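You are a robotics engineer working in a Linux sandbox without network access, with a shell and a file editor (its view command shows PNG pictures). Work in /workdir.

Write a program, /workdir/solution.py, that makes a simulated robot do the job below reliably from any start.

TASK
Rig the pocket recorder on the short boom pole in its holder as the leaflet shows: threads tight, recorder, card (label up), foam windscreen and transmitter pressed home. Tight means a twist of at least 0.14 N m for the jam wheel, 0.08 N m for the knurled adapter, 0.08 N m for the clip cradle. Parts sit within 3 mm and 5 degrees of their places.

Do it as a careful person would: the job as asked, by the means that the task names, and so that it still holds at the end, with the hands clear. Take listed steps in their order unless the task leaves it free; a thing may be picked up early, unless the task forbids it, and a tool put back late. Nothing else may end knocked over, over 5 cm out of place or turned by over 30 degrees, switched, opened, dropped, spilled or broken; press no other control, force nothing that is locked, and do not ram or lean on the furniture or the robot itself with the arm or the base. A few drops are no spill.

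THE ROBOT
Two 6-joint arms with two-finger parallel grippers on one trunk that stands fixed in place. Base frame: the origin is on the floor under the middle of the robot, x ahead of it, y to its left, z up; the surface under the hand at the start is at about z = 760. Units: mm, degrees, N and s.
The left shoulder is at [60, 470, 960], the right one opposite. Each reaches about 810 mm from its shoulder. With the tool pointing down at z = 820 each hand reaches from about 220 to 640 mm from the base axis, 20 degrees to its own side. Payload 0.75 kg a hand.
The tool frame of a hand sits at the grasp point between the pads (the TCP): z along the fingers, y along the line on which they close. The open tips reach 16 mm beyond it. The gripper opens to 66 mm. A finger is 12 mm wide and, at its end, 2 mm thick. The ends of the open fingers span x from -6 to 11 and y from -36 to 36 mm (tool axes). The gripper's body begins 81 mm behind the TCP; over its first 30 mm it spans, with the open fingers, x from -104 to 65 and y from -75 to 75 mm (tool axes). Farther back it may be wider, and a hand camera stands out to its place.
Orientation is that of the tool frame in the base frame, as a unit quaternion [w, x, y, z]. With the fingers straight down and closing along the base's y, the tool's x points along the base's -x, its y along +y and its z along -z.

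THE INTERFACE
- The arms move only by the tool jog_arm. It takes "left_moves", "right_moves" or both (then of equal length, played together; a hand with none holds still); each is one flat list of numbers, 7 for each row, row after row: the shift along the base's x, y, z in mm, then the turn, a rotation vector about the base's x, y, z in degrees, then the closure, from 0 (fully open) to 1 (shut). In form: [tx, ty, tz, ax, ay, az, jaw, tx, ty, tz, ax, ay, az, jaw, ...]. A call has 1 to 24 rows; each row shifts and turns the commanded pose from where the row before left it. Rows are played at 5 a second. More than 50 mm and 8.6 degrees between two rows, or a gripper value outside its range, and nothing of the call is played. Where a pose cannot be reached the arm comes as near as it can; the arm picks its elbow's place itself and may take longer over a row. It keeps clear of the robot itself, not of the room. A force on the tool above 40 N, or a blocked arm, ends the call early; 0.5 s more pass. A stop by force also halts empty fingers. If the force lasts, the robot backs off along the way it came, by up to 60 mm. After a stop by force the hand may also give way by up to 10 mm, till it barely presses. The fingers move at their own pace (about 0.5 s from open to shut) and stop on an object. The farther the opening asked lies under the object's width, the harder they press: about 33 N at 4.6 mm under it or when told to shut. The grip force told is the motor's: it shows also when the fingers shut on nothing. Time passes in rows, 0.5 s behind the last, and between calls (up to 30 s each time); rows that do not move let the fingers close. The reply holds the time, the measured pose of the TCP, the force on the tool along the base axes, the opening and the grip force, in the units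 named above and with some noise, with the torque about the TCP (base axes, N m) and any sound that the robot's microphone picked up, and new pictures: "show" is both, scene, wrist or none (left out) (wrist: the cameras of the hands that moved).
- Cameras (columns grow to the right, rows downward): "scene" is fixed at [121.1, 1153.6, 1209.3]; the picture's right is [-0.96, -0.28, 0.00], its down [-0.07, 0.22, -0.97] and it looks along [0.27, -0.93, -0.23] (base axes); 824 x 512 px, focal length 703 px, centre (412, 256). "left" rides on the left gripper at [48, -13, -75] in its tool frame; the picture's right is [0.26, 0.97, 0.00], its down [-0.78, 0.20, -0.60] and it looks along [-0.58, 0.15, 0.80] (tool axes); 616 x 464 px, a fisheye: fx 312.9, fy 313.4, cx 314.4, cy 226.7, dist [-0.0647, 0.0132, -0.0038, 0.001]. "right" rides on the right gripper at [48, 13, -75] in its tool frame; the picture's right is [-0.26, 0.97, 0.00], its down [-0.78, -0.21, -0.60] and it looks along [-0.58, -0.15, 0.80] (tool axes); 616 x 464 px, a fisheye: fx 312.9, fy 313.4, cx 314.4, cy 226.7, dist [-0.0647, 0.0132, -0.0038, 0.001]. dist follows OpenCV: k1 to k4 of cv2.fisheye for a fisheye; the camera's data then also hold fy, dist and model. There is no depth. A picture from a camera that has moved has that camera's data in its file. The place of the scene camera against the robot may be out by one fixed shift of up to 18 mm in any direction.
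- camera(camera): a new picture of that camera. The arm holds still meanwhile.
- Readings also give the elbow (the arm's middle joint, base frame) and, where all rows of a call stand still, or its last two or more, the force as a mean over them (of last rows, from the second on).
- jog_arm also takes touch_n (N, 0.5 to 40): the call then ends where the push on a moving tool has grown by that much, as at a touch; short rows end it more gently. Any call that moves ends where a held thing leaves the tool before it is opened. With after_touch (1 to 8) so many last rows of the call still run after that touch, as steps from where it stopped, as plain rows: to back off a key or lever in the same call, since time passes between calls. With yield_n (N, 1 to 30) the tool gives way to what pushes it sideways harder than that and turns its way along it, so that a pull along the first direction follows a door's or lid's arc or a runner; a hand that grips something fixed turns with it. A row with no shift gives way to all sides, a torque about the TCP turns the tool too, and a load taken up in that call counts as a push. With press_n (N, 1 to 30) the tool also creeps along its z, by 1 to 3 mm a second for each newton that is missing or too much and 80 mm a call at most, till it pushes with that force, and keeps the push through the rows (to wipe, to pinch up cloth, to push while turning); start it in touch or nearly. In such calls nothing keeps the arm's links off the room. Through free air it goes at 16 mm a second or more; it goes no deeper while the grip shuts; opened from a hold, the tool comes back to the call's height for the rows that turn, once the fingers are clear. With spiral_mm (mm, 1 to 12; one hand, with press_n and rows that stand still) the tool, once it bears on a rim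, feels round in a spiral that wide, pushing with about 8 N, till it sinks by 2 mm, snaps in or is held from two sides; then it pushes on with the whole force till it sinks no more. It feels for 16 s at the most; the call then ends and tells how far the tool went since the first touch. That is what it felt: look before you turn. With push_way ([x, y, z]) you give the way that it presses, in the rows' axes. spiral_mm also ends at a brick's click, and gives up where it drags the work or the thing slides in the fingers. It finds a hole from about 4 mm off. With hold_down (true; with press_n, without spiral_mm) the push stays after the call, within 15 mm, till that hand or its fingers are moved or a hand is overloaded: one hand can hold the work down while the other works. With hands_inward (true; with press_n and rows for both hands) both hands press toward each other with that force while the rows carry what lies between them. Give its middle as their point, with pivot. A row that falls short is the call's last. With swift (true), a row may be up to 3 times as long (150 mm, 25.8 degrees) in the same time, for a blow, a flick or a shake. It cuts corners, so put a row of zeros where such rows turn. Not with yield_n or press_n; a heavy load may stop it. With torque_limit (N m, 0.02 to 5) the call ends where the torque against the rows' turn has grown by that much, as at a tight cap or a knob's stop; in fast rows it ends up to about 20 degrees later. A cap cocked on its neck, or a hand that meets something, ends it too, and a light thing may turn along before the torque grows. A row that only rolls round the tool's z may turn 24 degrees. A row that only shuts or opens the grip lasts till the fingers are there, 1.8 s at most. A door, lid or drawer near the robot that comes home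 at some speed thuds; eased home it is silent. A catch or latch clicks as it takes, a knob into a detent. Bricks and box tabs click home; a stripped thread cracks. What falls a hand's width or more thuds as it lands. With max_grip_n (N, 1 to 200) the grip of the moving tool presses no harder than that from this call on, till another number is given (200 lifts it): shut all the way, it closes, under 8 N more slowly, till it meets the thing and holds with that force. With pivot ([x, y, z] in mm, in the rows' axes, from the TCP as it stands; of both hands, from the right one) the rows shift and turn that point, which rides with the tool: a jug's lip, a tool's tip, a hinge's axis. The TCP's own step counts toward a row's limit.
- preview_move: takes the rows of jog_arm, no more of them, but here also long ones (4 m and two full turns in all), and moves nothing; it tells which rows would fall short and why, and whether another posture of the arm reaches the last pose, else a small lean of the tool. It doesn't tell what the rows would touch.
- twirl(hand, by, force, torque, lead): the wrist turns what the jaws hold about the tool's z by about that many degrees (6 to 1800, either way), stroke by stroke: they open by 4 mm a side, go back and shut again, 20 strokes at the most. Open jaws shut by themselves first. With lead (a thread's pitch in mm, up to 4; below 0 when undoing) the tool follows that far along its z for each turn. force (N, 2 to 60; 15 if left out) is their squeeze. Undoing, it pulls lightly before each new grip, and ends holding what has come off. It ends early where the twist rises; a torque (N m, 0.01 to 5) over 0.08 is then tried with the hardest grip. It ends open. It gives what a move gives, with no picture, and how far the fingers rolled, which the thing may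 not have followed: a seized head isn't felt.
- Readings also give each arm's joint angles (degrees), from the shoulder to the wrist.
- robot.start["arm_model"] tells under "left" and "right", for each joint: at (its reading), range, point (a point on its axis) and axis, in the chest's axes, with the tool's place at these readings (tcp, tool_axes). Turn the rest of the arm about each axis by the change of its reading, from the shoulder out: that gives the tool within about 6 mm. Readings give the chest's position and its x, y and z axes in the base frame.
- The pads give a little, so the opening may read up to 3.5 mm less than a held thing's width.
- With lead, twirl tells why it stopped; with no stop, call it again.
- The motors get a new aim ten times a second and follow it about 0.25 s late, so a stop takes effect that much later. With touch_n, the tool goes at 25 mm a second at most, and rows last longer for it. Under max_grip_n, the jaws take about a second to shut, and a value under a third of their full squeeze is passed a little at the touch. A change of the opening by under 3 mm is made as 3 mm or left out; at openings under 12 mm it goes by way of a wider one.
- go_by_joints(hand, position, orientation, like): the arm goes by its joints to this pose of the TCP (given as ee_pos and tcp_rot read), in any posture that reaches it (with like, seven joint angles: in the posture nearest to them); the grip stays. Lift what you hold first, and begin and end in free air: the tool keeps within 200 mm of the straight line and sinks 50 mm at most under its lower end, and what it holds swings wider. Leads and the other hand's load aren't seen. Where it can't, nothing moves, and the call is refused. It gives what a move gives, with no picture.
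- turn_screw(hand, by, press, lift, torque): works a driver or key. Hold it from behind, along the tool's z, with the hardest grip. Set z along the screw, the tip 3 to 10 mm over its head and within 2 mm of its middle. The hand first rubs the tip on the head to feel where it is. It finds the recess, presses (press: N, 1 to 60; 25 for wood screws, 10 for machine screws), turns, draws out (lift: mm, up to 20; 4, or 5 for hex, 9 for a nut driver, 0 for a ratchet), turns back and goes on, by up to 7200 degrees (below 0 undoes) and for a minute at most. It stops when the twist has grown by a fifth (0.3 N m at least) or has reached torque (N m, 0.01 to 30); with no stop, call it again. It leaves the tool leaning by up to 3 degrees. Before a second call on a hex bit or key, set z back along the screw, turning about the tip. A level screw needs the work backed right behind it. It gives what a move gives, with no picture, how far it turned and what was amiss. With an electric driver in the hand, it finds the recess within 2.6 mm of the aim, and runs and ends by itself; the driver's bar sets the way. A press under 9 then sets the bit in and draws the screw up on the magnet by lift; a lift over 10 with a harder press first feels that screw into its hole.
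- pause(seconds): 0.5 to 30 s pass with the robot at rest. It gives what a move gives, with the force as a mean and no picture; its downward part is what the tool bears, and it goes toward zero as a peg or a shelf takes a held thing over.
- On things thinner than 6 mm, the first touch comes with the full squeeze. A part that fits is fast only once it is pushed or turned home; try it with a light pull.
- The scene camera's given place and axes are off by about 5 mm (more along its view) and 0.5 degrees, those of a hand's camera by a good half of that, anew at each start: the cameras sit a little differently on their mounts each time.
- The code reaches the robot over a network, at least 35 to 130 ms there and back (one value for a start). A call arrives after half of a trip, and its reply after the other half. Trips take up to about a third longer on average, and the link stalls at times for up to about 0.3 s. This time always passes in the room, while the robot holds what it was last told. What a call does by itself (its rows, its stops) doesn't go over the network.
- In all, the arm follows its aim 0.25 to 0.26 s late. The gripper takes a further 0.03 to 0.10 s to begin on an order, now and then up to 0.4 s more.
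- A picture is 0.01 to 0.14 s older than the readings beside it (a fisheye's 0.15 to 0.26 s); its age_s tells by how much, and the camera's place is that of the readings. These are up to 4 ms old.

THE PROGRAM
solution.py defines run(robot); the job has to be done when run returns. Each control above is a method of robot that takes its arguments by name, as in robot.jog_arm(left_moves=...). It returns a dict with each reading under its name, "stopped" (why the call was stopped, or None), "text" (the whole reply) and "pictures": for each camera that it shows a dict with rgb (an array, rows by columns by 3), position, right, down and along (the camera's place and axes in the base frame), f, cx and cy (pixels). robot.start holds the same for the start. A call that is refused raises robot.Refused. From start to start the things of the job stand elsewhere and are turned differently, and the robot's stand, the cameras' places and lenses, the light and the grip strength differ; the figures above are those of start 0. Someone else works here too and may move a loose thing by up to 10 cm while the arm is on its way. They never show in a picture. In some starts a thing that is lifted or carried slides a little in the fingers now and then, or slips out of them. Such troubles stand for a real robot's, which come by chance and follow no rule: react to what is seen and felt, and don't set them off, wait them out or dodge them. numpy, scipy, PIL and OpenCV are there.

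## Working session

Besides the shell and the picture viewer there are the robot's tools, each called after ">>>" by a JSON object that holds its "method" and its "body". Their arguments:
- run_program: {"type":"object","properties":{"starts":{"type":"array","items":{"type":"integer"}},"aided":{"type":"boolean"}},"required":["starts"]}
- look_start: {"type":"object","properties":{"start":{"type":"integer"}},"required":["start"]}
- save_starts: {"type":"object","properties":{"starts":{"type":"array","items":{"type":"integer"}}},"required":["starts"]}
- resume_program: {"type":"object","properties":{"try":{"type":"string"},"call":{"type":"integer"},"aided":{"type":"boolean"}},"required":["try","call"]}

Start 0 reads:
time: 0.0
left_ee_pos: [352.0, 24.5, 992.1]
left_tcp_rot: [-0.007, 0.002, 1.0, 0.01]
left_ft_force: [0.5, 0.9, 0.3]
left_moment: [0.01, 0.03, 0.01]
left_finger_gap: 66.0
left_finger_force: 0.1
left_joint angles: [56.7, 40.7, 0.0, 41.0, 0.1, 99.7, 56.4]
left_elbow: [192.0, 269.0, 1148.9]
right_ee_pos: [436.7, -333.9, 1043.8]
right_tcp_rot: [-0.009, -0.001, 1.0, -0.003]
right_ft_force: [-0.3, -0.2, -0.5]
right_moment: [0.0, 0.0, -0.01]
right_finger_gap: 66.0
right_finger_force: 0.1
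right_joint angles: [19.8, 8.7, 0.0, 82.1, 0.1, 90.3, 19.6]
right_elbow: [158.0, -434.9, 1248.0]
chest position: [-0.2, 0.2, 960.0]
chest axes: [[1.0, 0.0, 0.0], [0.0, 1.0, 0.0], [0.0, 0.0, 1.0]]
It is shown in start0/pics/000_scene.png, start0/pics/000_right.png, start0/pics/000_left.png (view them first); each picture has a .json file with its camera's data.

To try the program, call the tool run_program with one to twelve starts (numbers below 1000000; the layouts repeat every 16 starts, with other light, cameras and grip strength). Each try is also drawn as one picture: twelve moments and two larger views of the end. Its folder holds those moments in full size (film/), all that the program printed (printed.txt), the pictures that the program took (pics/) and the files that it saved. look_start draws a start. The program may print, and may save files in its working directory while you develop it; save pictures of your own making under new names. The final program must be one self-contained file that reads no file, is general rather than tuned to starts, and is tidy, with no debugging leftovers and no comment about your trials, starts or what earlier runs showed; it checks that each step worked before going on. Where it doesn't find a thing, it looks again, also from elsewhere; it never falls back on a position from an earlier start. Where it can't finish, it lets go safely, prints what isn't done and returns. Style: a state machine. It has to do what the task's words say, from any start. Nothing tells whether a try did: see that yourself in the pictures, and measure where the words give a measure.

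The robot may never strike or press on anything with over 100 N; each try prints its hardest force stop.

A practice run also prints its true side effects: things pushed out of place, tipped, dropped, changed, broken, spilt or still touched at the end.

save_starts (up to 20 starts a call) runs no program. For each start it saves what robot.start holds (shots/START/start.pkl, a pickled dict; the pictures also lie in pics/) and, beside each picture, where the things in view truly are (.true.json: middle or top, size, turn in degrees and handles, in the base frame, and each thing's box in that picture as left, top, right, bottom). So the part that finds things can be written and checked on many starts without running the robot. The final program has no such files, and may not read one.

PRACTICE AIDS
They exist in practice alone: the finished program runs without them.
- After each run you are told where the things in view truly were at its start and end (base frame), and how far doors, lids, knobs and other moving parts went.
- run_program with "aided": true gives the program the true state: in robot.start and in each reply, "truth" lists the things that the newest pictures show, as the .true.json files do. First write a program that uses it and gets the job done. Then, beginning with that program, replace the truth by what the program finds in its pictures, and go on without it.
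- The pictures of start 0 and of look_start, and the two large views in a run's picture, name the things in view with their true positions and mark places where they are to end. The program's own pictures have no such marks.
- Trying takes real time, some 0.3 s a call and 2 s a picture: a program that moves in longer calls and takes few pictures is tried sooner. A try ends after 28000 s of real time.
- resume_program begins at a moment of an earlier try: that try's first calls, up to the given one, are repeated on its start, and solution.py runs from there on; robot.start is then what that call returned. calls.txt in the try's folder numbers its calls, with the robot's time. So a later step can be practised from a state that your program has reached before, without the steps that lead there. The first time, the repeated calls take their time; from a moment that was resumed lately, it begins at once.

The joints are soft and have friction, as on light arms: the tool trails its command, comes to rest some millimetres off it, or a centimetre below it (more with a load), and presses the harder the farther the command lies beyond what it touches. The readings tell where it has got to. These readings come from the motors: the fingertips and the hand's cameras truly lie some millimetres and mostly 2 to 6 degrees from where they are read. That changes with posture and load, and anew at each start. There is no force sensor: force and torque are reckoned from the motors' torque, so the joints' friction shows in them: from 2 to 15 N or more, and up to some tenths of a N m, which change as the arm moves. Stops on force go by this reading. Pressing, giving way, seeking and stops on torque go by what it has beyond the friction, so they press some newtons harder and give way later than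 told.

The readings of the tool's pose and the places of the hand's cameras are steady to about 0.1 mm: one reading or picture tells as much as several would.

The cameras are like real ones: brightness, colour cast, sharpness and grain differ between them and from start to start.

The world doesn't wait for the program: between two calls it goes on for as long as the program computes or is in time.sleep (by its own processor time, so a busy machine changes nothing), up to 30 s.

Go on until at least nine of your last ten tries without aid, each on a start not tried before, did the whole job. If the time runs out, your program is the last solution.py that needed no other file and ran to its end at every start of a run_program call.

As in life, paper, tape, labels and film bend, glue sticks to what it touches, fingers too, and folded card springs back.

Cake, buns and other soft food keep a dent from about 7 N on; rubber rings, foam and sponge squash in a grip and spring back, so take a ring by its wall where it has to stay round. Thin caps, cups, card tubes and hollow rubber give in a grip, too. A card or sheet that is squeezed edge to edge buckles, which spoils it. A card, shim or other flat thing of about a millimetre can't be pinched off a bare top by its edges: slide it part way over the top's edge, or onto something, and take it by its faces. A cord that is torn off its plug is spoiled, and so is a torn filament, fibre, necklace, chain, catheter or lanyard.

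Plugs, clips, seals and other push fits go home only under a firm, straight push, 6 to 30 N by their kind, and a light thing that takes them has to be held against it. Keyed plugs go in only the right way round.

```bash
cd /workdir; ls -laR . | head -50; nproc; free -g; python3 -c "import cv2,scipy,numpy;print(cv2.__version__,scipy.__version__,numpy.__version__)"; pip list 2>/dev/null
```

```text
.:
total 16
drwxr-xr-x  4 agent agent 4096 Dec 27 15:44 .
drwxr-xr-x 22 root  root  4096 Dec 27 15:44 ..
drwxr-xr-x  2 agent agent 4096 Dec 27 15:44 pics
drwxr-xr-x  3 agent agent 4096 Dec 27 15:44 start0

./pics:
total 8
drwxr-xr-x 2 agent agent 4096 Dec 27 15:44 .
drwxr-xr-x 4 agent agent 4096 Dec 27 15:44 ..

./start0:
total 12
drwxr-xr-x 3 agent agent 4096 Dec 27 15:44 .
drwxr-xr-x 4 agent agent 4096 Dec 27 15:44 ..
drwxr-xr-x 2 agent agent 4096 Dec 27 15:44 pics

./start0/pics:
total 1452
drwxr-xr-x 2 agent agent   4096 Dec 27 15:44 .
drwxr-xr-x 3 agent agent   4096 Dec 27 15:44 ..
-rw-r--r-- 1 agent agent    270 Jan  1  1970 000_left.json
-rw-r--r-- 1 agent agent 410979 Jan  1  1970 000_left.png
-rw-r--r-- 1 agent agent    274 Jan  1  1970 000_right.json
-rw-r--r-- 1 agent agent 361886 Jan  1  1970 000_right.png
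-rw-r--r-- 1 agent agent    198 Jan  1  1970 000_scene.json
-rw-r--r-- 1 agent agent 688124 Jan  1  1970 000_scene.png
2
               total        used        free      shared  buff/cache   available
Mem:               3           0           3           0           0           3
Swap:              0           0           0
4.12.0 1.16.1 2.3.5
```

View /workdir/start0/pics/000_scene.png

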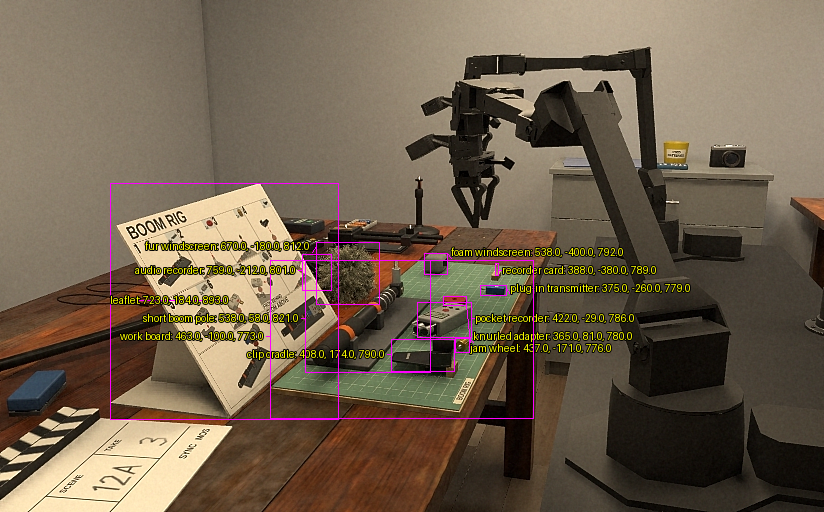

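View /workdir/start0/pics/000_right.png

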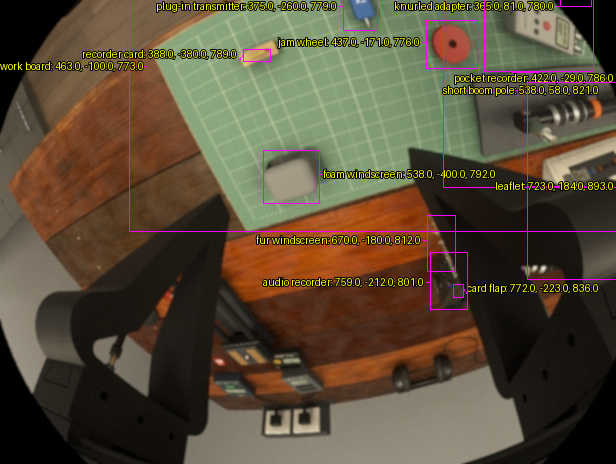

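View /workdir/start0/pics/000_left.png

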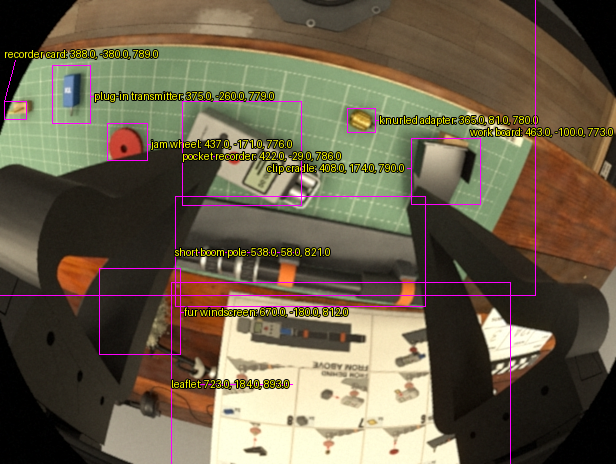

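>>> {"method": "save_starts", "body": {"starts": [0,1,2,3,4,5,6,7,8,9,10,11,12,13,14,15]}}

```text
shots/0: start.pkl, pics/000_scene.true.json, pics/000_right.true.json, pics/000_left.true.json
shots/1: start.pkl, pics/000_scene.true.json, pics/000_right.true.json, pics/000_left.true.json
shots/2: start.pkl, pics/000_scene.true.json, pics/000_right.true.json, pics/000_left.true.json
shots/3: start.pkl, pics/000_scene.true.json, pics/000_right.true.json, pics/000_left.true.json
shots/4: start.pkl, pics/000_scene.true.json, pics/000_right.true.json, pics/000_left.true.json
shots/5: start.pkl, pics/000_scene.true.json, pics/000_right.true.json, pics/000_left.true.json
shots/6: start.pkl, pics/000_scene.true.json, pics/000_right.true.json, pics/000_left.true.json
shots/7: start.pkl, pics/000_scene.true.json, pics/000_right.true.json, pics/000_left.true.json
shots/8: start.pkl, pics/000_scene.true.json, pics/000_right.true.json, pics/000_left.true.json
shots/9: start.pkl, pics/000_scene.true.json, pics/000_right.true.json, pics/000_left.true.json
shots/10: start.pkl, pics/000_scene.true.json, pics/000_right.true.json, pics/000_left.true.json
shots/11: start.pkl, pics/000_scene.true.json, pics/000_right.true.json, pics/000_left.true.json
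shots/12: start.pkl, pics/000_scene.true.json, pics/000_right.true.json, pics/000_left.true.json
shots/13: start.pkl, pics/000_scene.true.json, pics/000_right.true.json, pics/000_left.true.json
shots/14: start.pkl, pics/000_scene.true.json, pics/000_right.true.json, pics/000_left.true.json
shots/15: start.pkl, pics/000_scene.true.json, pics/000_right.true.json, pics/000_left.true.json
```

```bash
cd /workdir; cat start0/pics/*.json; ls -R shots | head -40
```

```text
{"position": [305.0, 10.4, 1065.7], "right": [-0.2505, 0.9679, 0.0228], "down": [0.7846, 0.1892, 0.5904], "along": [0.5671, 0.1658, -0.8068], "f": 312.9, "cx": 314.4, "cy": 226.7, "fy": 313.4, "dist": [-0.0647, 0.0132, -0.0038, 0.001], "model": "fisheye", "age_s": 0.24}{"position": [389.5, -320.8, 1120.0], "right": [0.2549, 0.967, -0.0086], "down": [0.7857, -0.2019, 0.5847], "along": [0.5637, -0.1558, -0.8112], "f": 312.9, "cx": 314.4, "cy": 226.7, "fy": 313.4, "dist": [-0.0647, 0.0132, -0.0038, 0.001], "model": "fisheye", "age_s": 0.198}{"position": [121.1, 1153.6, 1209.3], "right": [-0.9601, -0.2798, 0.0], "down": [-0.0653, 0.2241, -0.9724], "along": [0.2721, -0.9335, -0.2334], "f": 703.4, "cx": 412.0, "cy": 256.0, "age_s": 0.096}shots:
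0
1
10
11
12
13
14
15
2
3
4
5
6
7
8
9

shots/0:
pics
start.pkl

shots/0/pics:
000_left.json
000_left.png
000_left.true.json
000_right.json
000_right.png
000_right.true.json
000_scene.json
000_scene.png
000_scene.true.json

shots/1:
pics
start.pkl

shots/1/pics:
000_left.json
000_left.png
```

```bash
cd /workdir; python3 -c "
import json,pickle
for c in ['scene','left','right']:
    d=json.load(open(f'shots/0/pics/000_{c}.true.json'))
    print(c, type(d))
    for t in (d if isinstance(d,list) else d.items()): print('  ',t)
s=pickle.load(open('shots/0/start.pkl','rb'))
for k,v in s.items():
    if k!='pictures': print(k,':',v)
for k,v in s['pictures'].items(): print(k,{a:(b if a!='rgb' else b.shape) for a,b in v.items()})
"
```

```text
scene <class 'dict'>
   ('time_s', 0.0)
   ('things', [{'name': 'jam wheel', 'centre': [437.0, -171.0, 776.0], 'size': [46.0, 46.0, 10.0], 'yaw': -14.0, 'tilt': 0, 'foot_top_z': [771.0, 780.0], 'box': [443, 296, 466, 305]}, {'name': 'knurled adapter', 'centre': [365.0, 81.0, 780.0], 'size': [18.0, 18.0, 24.0], 'yaw': -100.0, 'tilt': 90, 'foot_top_z': [771.0, 789.0], 'box': [455, 338, 469, 352]}, {'name': 'clip cradle', 'centre': [408.0, 174.0, 790.0], 'size': [59.0, 95.0, 39.0], 'yaw': -81.0, 'tilt': 0, 'foot_top_z': [771.0, 810.0], 'box': [391, 339, 454, 371]}, {'name': 'pocket recorder', 'centre': [422.0, -29.0, 786.0], 'size': [52.0, 110.0, 30.0], 'yaw': -19.0, 'tilt': 0, 'foot_top_z': [771.0, 801.0], 'box': [417, 302, 471, 337]}, {'name': 'recorder card', 'centre': [388.0, -380.0, 789.0], 'size': [24.0, 2.0, 32.0], 'yaw': -90.0, 'tilt': 0, 'foot_top_z': [773.0, 805.0], 'box': [495, 263, 498, 275]}, {'name': 'foam windscreen', 'centre': [538.0, -400.0, 792.0], 'size': [58.0, 42.0, 46.0], 'yaw': -90.0, 'tilt': 90, 'foot_top_z': [771.0,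 813.0], 'box': [424, 253, 447, 274]}, {'name': 'plug-in transmitter', 'centre': [375.0, -260.0, 779.0], 'size': [20.0, 16.0, 54.0], 'yaw': -90.0, 'tilt': 90, 'foot_top_z': [771.0, 787.0], 'box': [480, 285, 506, 295]}, {'name': 'short boom pole', 'centre': [538.0, 58.0, 821.0], 'size': [110.0, 425.0, 101.0], 'yaw': -180.0, 'tilt': 0, 'foot_top_z': [771.0, 872.0], 'box': [305, 260, 430, 372]}, {'name': 'work board', 'centre': [463.0, -100.0, 773.0], 'size': [800.0, 290.0, 27.0], 'yaw': -90.0, 'tilt': 0, 'foot_top_z': [760.0, 787.0], 'box': [270, 260, 533, 418]}, {'name': 'fur windscreen', 'centre': [670.0, -180.0, 812.0], 'size': [107.0, 114.0, 100.0], 'yaw': 12.0, 'tilt': 88, 'foot_top_z': [755.0, 869.0], 'box': [316, 242, 379, 304]}, {'name': 'card flap', 'centre': [772.0, -223.0, 836.0], 'handles': [[770.0, -227.0, 837.0]], 'moves': 'turns', 'axis': [-0.89, 0.45, 0.04], 'pivot': [775.0, -218.0, 836.0], 'now': 0.9, 'shut_open': [0.0, 140.0]}, {'name': 'audio recorder', 'centre': [759.0, -212.0, 801.0], 'size': [70.0, 120.0, 34.0], 'yaw': 12.0, 'tilt': 88, 'foot_top_z': [764.0, 839.0], 'box': [302, 254, 331, 290]}, {'name': 'leaflet', 'centre': [723.0, 184.0, 893.0], 'size': [420.0, 193.0, 265.0], 'yaw': -88.0, 'tilt': 0, 'foot_top_z': [760.0, 1025.0], 'box': [110, 183, 338, 419]}])
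left <class 'dict'>
   ('time_s', 0.0)
   ('things', [{'name': 'jam wheel', 'centre': [437.0, -171.0, 776.0], 'size': [46.0, 46.0, 10.0], 'yaw': -14.0, 'tilt': 0, 'foot_top_z': [771.0, 780.0], 'box': [107, 123, 147, 160]}, {'name': 'knurled adapter', 'centre': [365.0, 81.0, 780.0], 'size': [18.0, 18.0, 24.0], 'yaw': -100.0, 'tilt': 90, 'foot_top_z': [771.0, 789.0], 'box': [347, 108, 375, 132]}, {'name': 'clip cradle', 'centre': [408.0, 174.0, 790.0], 'size': [59.0, 95.0, 39.0], 'yaw': -81.0, 'tilt': 0, 'foot_top_z': [771.0, 810.0], 'box': [411, 138, 480, 204]}, {'name': 'pocket recorder', 'centre': [422.0, -29.0, 786.0], 'size': [52.0, 110.0, 30.0], 'yaw': -19.0, 'tilt': 0, 'foot_top_z': [771.0, 801.0], 'box': [182, 101, 301, 205]}, {'name': 'recorder card', 'centre': [388.0, -380.0, 789.0], 'size': [24.0, 2.0, 32.0], 'yaw': -90.0, 'tilt': 0, 'foot_top_z': [773.0, 805.0], 'box': [4, 101, 26, 119]}, {'name': 'foam windscreen', 'centre': [538.0, -400.0, 792.0], 'size': [58.0, 42.0, 46.0], 'yaw': -90.0, 'tilt': 90, 'foot_top_z': [771.0, 813.0]}, {'name': 'plug-in transmitter', 'centre': [375.0, -260.0, 779.0], 'size': [20.0, 16.0, 54.0], 'yaw': -90.0, 'tilt': 90, 'foot_top_z': [771.0, 787.0], 'box': [52, 65, 90, 123]}, {'name': 'short boom pole', 'centre': [538.0, 58.0, 821.0], 'size': [110.0, 425.0, 101.0], 'yaw': -180.0, 'tilt': 0, 'foot_top_z': [771.0, 872.0], 'box': [175, 196, 425, 306]}, {'name': 'work board', 'centre': [463.0, -100.0, 773.0], 'size': [800.0, 290.0, 27.0], 'yaw': -90.0, 'tilt': 0, 'foot_top_z': [760.0, 787.0], 'box': [-15, -2, 535, 295]}, {'name': 'fur windscreen', 'centre': [670.0, -180.0, 812.0], 'size': [107.0, 114.0, 100.0], 'yaw': 12.0, 'tilt': 88, 'foot_top_z': [755.0, 869.0], 'box': [99, 268, 180, 354]}, {'name': 'card flap', 'centre': [772.0, -223.0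, 836.0], 'handles': [[770.0, -227.0, 837.0]], 'moves': 'turns', 'axis': [-0.89, 0.45, 0.04], 'pivot': [775.0, -218.0, 836.0], 'now': 0.9, 'shut_open': [0.0, 140.0]}, {'name': 'audio recorder', 'centre': [759.0, -212.0, 801.0], 'size': [70.0, 120.0, 34.0], 'yaw': 12.0, 'tilt': 88, 'foot_top_z': [764.0, 839.0]}, {'name': 'leaflet', 'centre': [723.0, 184.0, 893.0], 'size': [420.0, 193.0, 265.0], 'yaw': -88.0, 'tilt': 0, 'foot_top_z': [760.0, 1025.0], 'box': [171, 282, 510, 487]}])
right <class 'dict'>
   ('time_s', 0.0)
   ('things', [{'name': 'jam wheel', 'centre': [437.0, -171.0, 776.0], 'size': [46.0, 46.0, 10.0], 'yaw': -14.0, 'tilt': 0, 'foot_top_z': [771.0, 780.0], 'box': [426, 20, 477, 68]}, {'name': 'knurled adapter', 'centre': [365.0, 81.0, 780.0], 'size': [18.0, 18.0, 24.0], 'yaw': -100.0, 'tilt': 90, 'foot_top_z': [771.0, 789.0], 'box': [560, -26, 591, 6]}, {'name': 'clip cradle', 'centre': [408.0, 174.0, 790.0], 'size': [59.0, 95.0, 39.0], 'yaw': -81.0, 'tilt': 0, 'foot_top_z': [771.0, 810.0]}, {'name': 'pocket recorder', 'centre': [422.0, -29.0, 786.0], 'size': [52.0, 110.0, 30.0], 'yaw': -19.0, 'tilt': 0, 'foot_top_z': [771.0, 801.0], 'box': [484, -19, 593, 71]}, {'name': 'recorder card', 'centre': [388.0, -380.0, 789.0], 'size': [24.0, 2.0, 32.0], 'yaw': -90.0, 'tilt': 0, 'foot_top_z': [773.0, 805.0], 'box': [243, 49, 270, 61]}, {'name': 'foam windscreen', 'centre': [538.0, -400.0, 792.0], 'size': [58.0, 42.0, 46.0], 'yaw': -90.0, 'tilt': 90, 'foot_top_z': [771.0, 813.0], 'box': [263, 150, 319, 203]}, {'name': 'plug-in transmitter', 'centre': [375.0, -260.0, 779.0], 'size': [20.0, 16.0, 54.0], 'yaw': -90.0, 'tilt': 90, 'foot_top_z': [771.0, 787.0], 'box': [343, -17, 377, 30]}, {'name': 'short boom pole', 'centre': [538.0, 58.0, 821.0], 'size': [110.0, 425.0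, 101.0], 'yaw': -180.0, 'tilt': 0, 'foot_top_z': [771.0, 872.0], 'box': [443, -15, 644, 187]}, {'name': 'work board', 'centre': [463.0, -100.0, 773.0], 'size': [800.0, 290.0, 27.0], 'yaw': -90.0, 'tilt': 0, 'foot_top_z': [760.0, 787.0], 'box': [129, -94, 646, 231]}, {'name': 'fur windscreen', 'centre': [670.0, -180.0, 812.0], 'size': [107.0, 114.0, 100.0], 'yaw': 12.0, 'tilt': 88, 'foot_top_z': [755.0, 869.0], 'box': [427, 215, 455, 271]}, {'name': 'card flap', 'centre': [772.0, -223.0, 836.0], 'handles': [[770.0, -227.0, 837.0]], 'moves': 'turns', 'axis': [-0.89, 0.45, 0.04], 'pivot': [775.0, -218.0, 836.0], 'now': 0.9, 'shut_open': [0.0, 140.0], 'box': [453, 284, 463, 297]}, {'name': 'audio recorder', 'centre': [759.0, -212.0, 801.0], 'size': [70.0, 120.0, 34.0], 'yaw': 12.0, 'tilt': 88, 'foot_top_z': [764.0, 839.0], 'box': [430, 252, 467, 309]}, {'name': 'leaflet', 'centre': [723.0, 184.0, 893.0], 'size': [420.0, 193.0, 265.0], 'yaw': -88.0, 'tilt': 0, 'foot_top_z': [760.0, 1025.0], 'box': [527, 82, 644, 279]}])
stopped : None
text : time: 0.0
left_ee_pos: [352.0, 24.5, 992.1]
left_tcp_rot: [-0.007, 0.002, 1.0, 0.01]
left_ft_force: [0.5, 0.9, 0.3]
left_moment: [0.01, 0.03, 0.01]
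left_finger_gap: 66.0
left_finger_force: 0.1
left_joint angles: [56.7, 40.7, 0.0, 41.0, 0.1, 99.7, 56.4]
left_elbow: [192.0, 269.0, 1148.9]
right_ee_pos: [436.7, -333.9, 1043.8]
right_tcp_rot: [-0.009, -0.001, 1.0, -0.003]
right_ft_force: [-0.3, -0.2, -0.5]
right_moment: [0.0, 0.0, -0.01]
right_finger_gap: 66.0
right_finger_force: 0.1
right_joint angles: [19.8, 8.7, 0.0, 82.1, 0.1, 90.3, 19.6]
right_elbow: [158.0, -434.9, 1248.0]
chest position: [-0.2, 0.2, 960.0]
chest axes: [[1.0, 0.0, 0.0], [0.0, 1.0, 0.0], [0.0, 0.0, 1.0]]
time : 0.0
left_ee_pos : [352.0, 24.5, 992.1]
left_tcp_rot : [-0.007, 0.002, 1.0, 0.01]
left_ft_force : [0.5, 0.9, 0.3]
left_moment : [0.01, 0.03, 0.01]
left_finger_gap : 66.0
left_finger_force : 0.1
left_joint angles : [56.7, 40.7, 0.0, 41.0, 0.1, 99.7, 56.4]
left_elbow : [192.0, 269.0, 1148.9]
right_ee_pos : [436.7, -333.9, 1043.8]
right_tcp_rot : [-0.009, -0.001, 1.0, -0.003]
right_ft_force : [-0.3, -0.2, -0.5]
right_moment : [0.0, 0.0, -0.01]
right_finger_gap : 66.0
right_finger_force : 0.1
right_joint angles : [19.8, 8.7, 0.0, 82.1, 0.1, 90.3, 19.6]
right_elbow : [158.0, -434.9, 1248.0]
chest position : [-0.2, 0.2, 960.0]
chest axes : [[1.0, 0.0, 0.0], [0.0, 1.0, 0.0], [0.0, 0.0, 1.0]]
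arm_model : {'left': {'at': [56.74, 40.72, 0.0, 41.0, 0.08, 99.7, 56.45], 'range': [[-175.0, 175.0], [-104.0, 70.0], [0.0, 0.0], [2.0, 178.0], [-175.0, 175.0], [-105.0, 126.0], [-175.0, 175.0]], 'point': [[60.0, 470.0, -48.1], [60.0, 470.0, 0.0], [60.0, 470.0, 0.0], [192.1, 268.6, 188.5], [300.7, 103.1, 217.3], [354.9, 20.4, 231.7], [353.4, 22.5, 127.0]], 'axis': [[0.0, 0.0, -1.0], [0.8362, 0.5485, 0.0], [0.0, 0.0, 0.0], [0.8362, 0.5485, 0.0], [-0.5428, 0.8274, -0.144], [0.8363, 0.5483, -0.0014], [0.0148, -0.0199, 0.9997]], 'slides': [False, False, False, False, False, False, False], 'tcp': [352.1, 24.4, 32.0], 'tool_axes': [[-0.9999, 0.0044, 0.0141], [0.0046, 0.9998, 0.0199], [-0.014, 0.0199, -0.9997]]}, 'right': {'at': [19.82, 8.71, 0.0, 82.07, 0.11, 90.3, 19.64], 'range': [[-175.0, 175.0], [-104.0, 70.0], [0.0, 0.0], [2.0, 178.0], [-175.0, 175.0], [-105.0, 126.0], [-175.0, 175.0]], 'point': [[60.0, -470.0, -48.0], [60.0, -470.0, 0.0], [60.0, -470.0, 0.0], [158.1, -434.6, 287.5], [346.3, -366.8, 284.8], [440.3, -332.9, 283.4], [438.4, -333.4, 178.7]], 'axis': [[0.0, 0.0, 1.0], [-0.339, 0.9408, 0.0], [0.0, 0.0, 0.0], [-0.339, 0.9408, 0.0], [0.9407, 0.339, -0.0137], [-0.339, 0.9408, 0.0019], [-0.0184, -0.0047, -0.9998]], 'slides': [False, False, False, False, False, False, False], 'tcp': [436.7, -333.9, 83.7], 'tool_axes': [[-0.9998, -0.0023, 0.0176], [-0.0024, 1.0, -0.0046], [-0.0176, -0.0047, -0.9998]]}}
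scene {'position': array([ 121.1, 1153.6, 1209.3]), 'right': array([-0.9601, -0.2798,  0.    ]), 'down': array([-0.0653,  0.2241, -0.9724]), 'along': array([ 0.2721, -0.9335, -0.2334]), 'f': 703.4, 'cx': 412.0, 'cy': 256.0, 'age_s': 0.096, 'rgb': (512, 824, 3)}
right {'position': array([ 389.5, -320.8, 1120. ]), 'right': array([ 0.2549,  0.967 , -0.0086]), 'down': array([ 0.7857, -0.2019,  0.5847]), 'along': array([ 0.5637, -0.1558, -0.8112]), 'f': 312.9, 'cx': 314.4, 'cy': 226.7, 'fy': 313.4, 'dist': array([-0.0647,  0.0132, -0.0038,  0.001 ]), 'model': 'fisheye', 'age_s': 0.198, 'rgb': (464, 616, 3)}
left {'position': array([ 305. ,   10.4, 1065.7]), 'right': array([-0.2505,  0.9679,  0.0228]), 'down': array([0.7846, 0.1892, 0.5904]), 'along': array([ 0.5671,  0.1658, -0.8068]), 'f': 312.9, 'cx': 314.4, 'cy': 226.7, 'fy': 313.4, 'dist': array([-0.0647,  0.0132, -0.0038,  0.001 ]), 'model': 'fisheye', 'age_s': 0.24, 'rgb': (464, 616, 3)}
```

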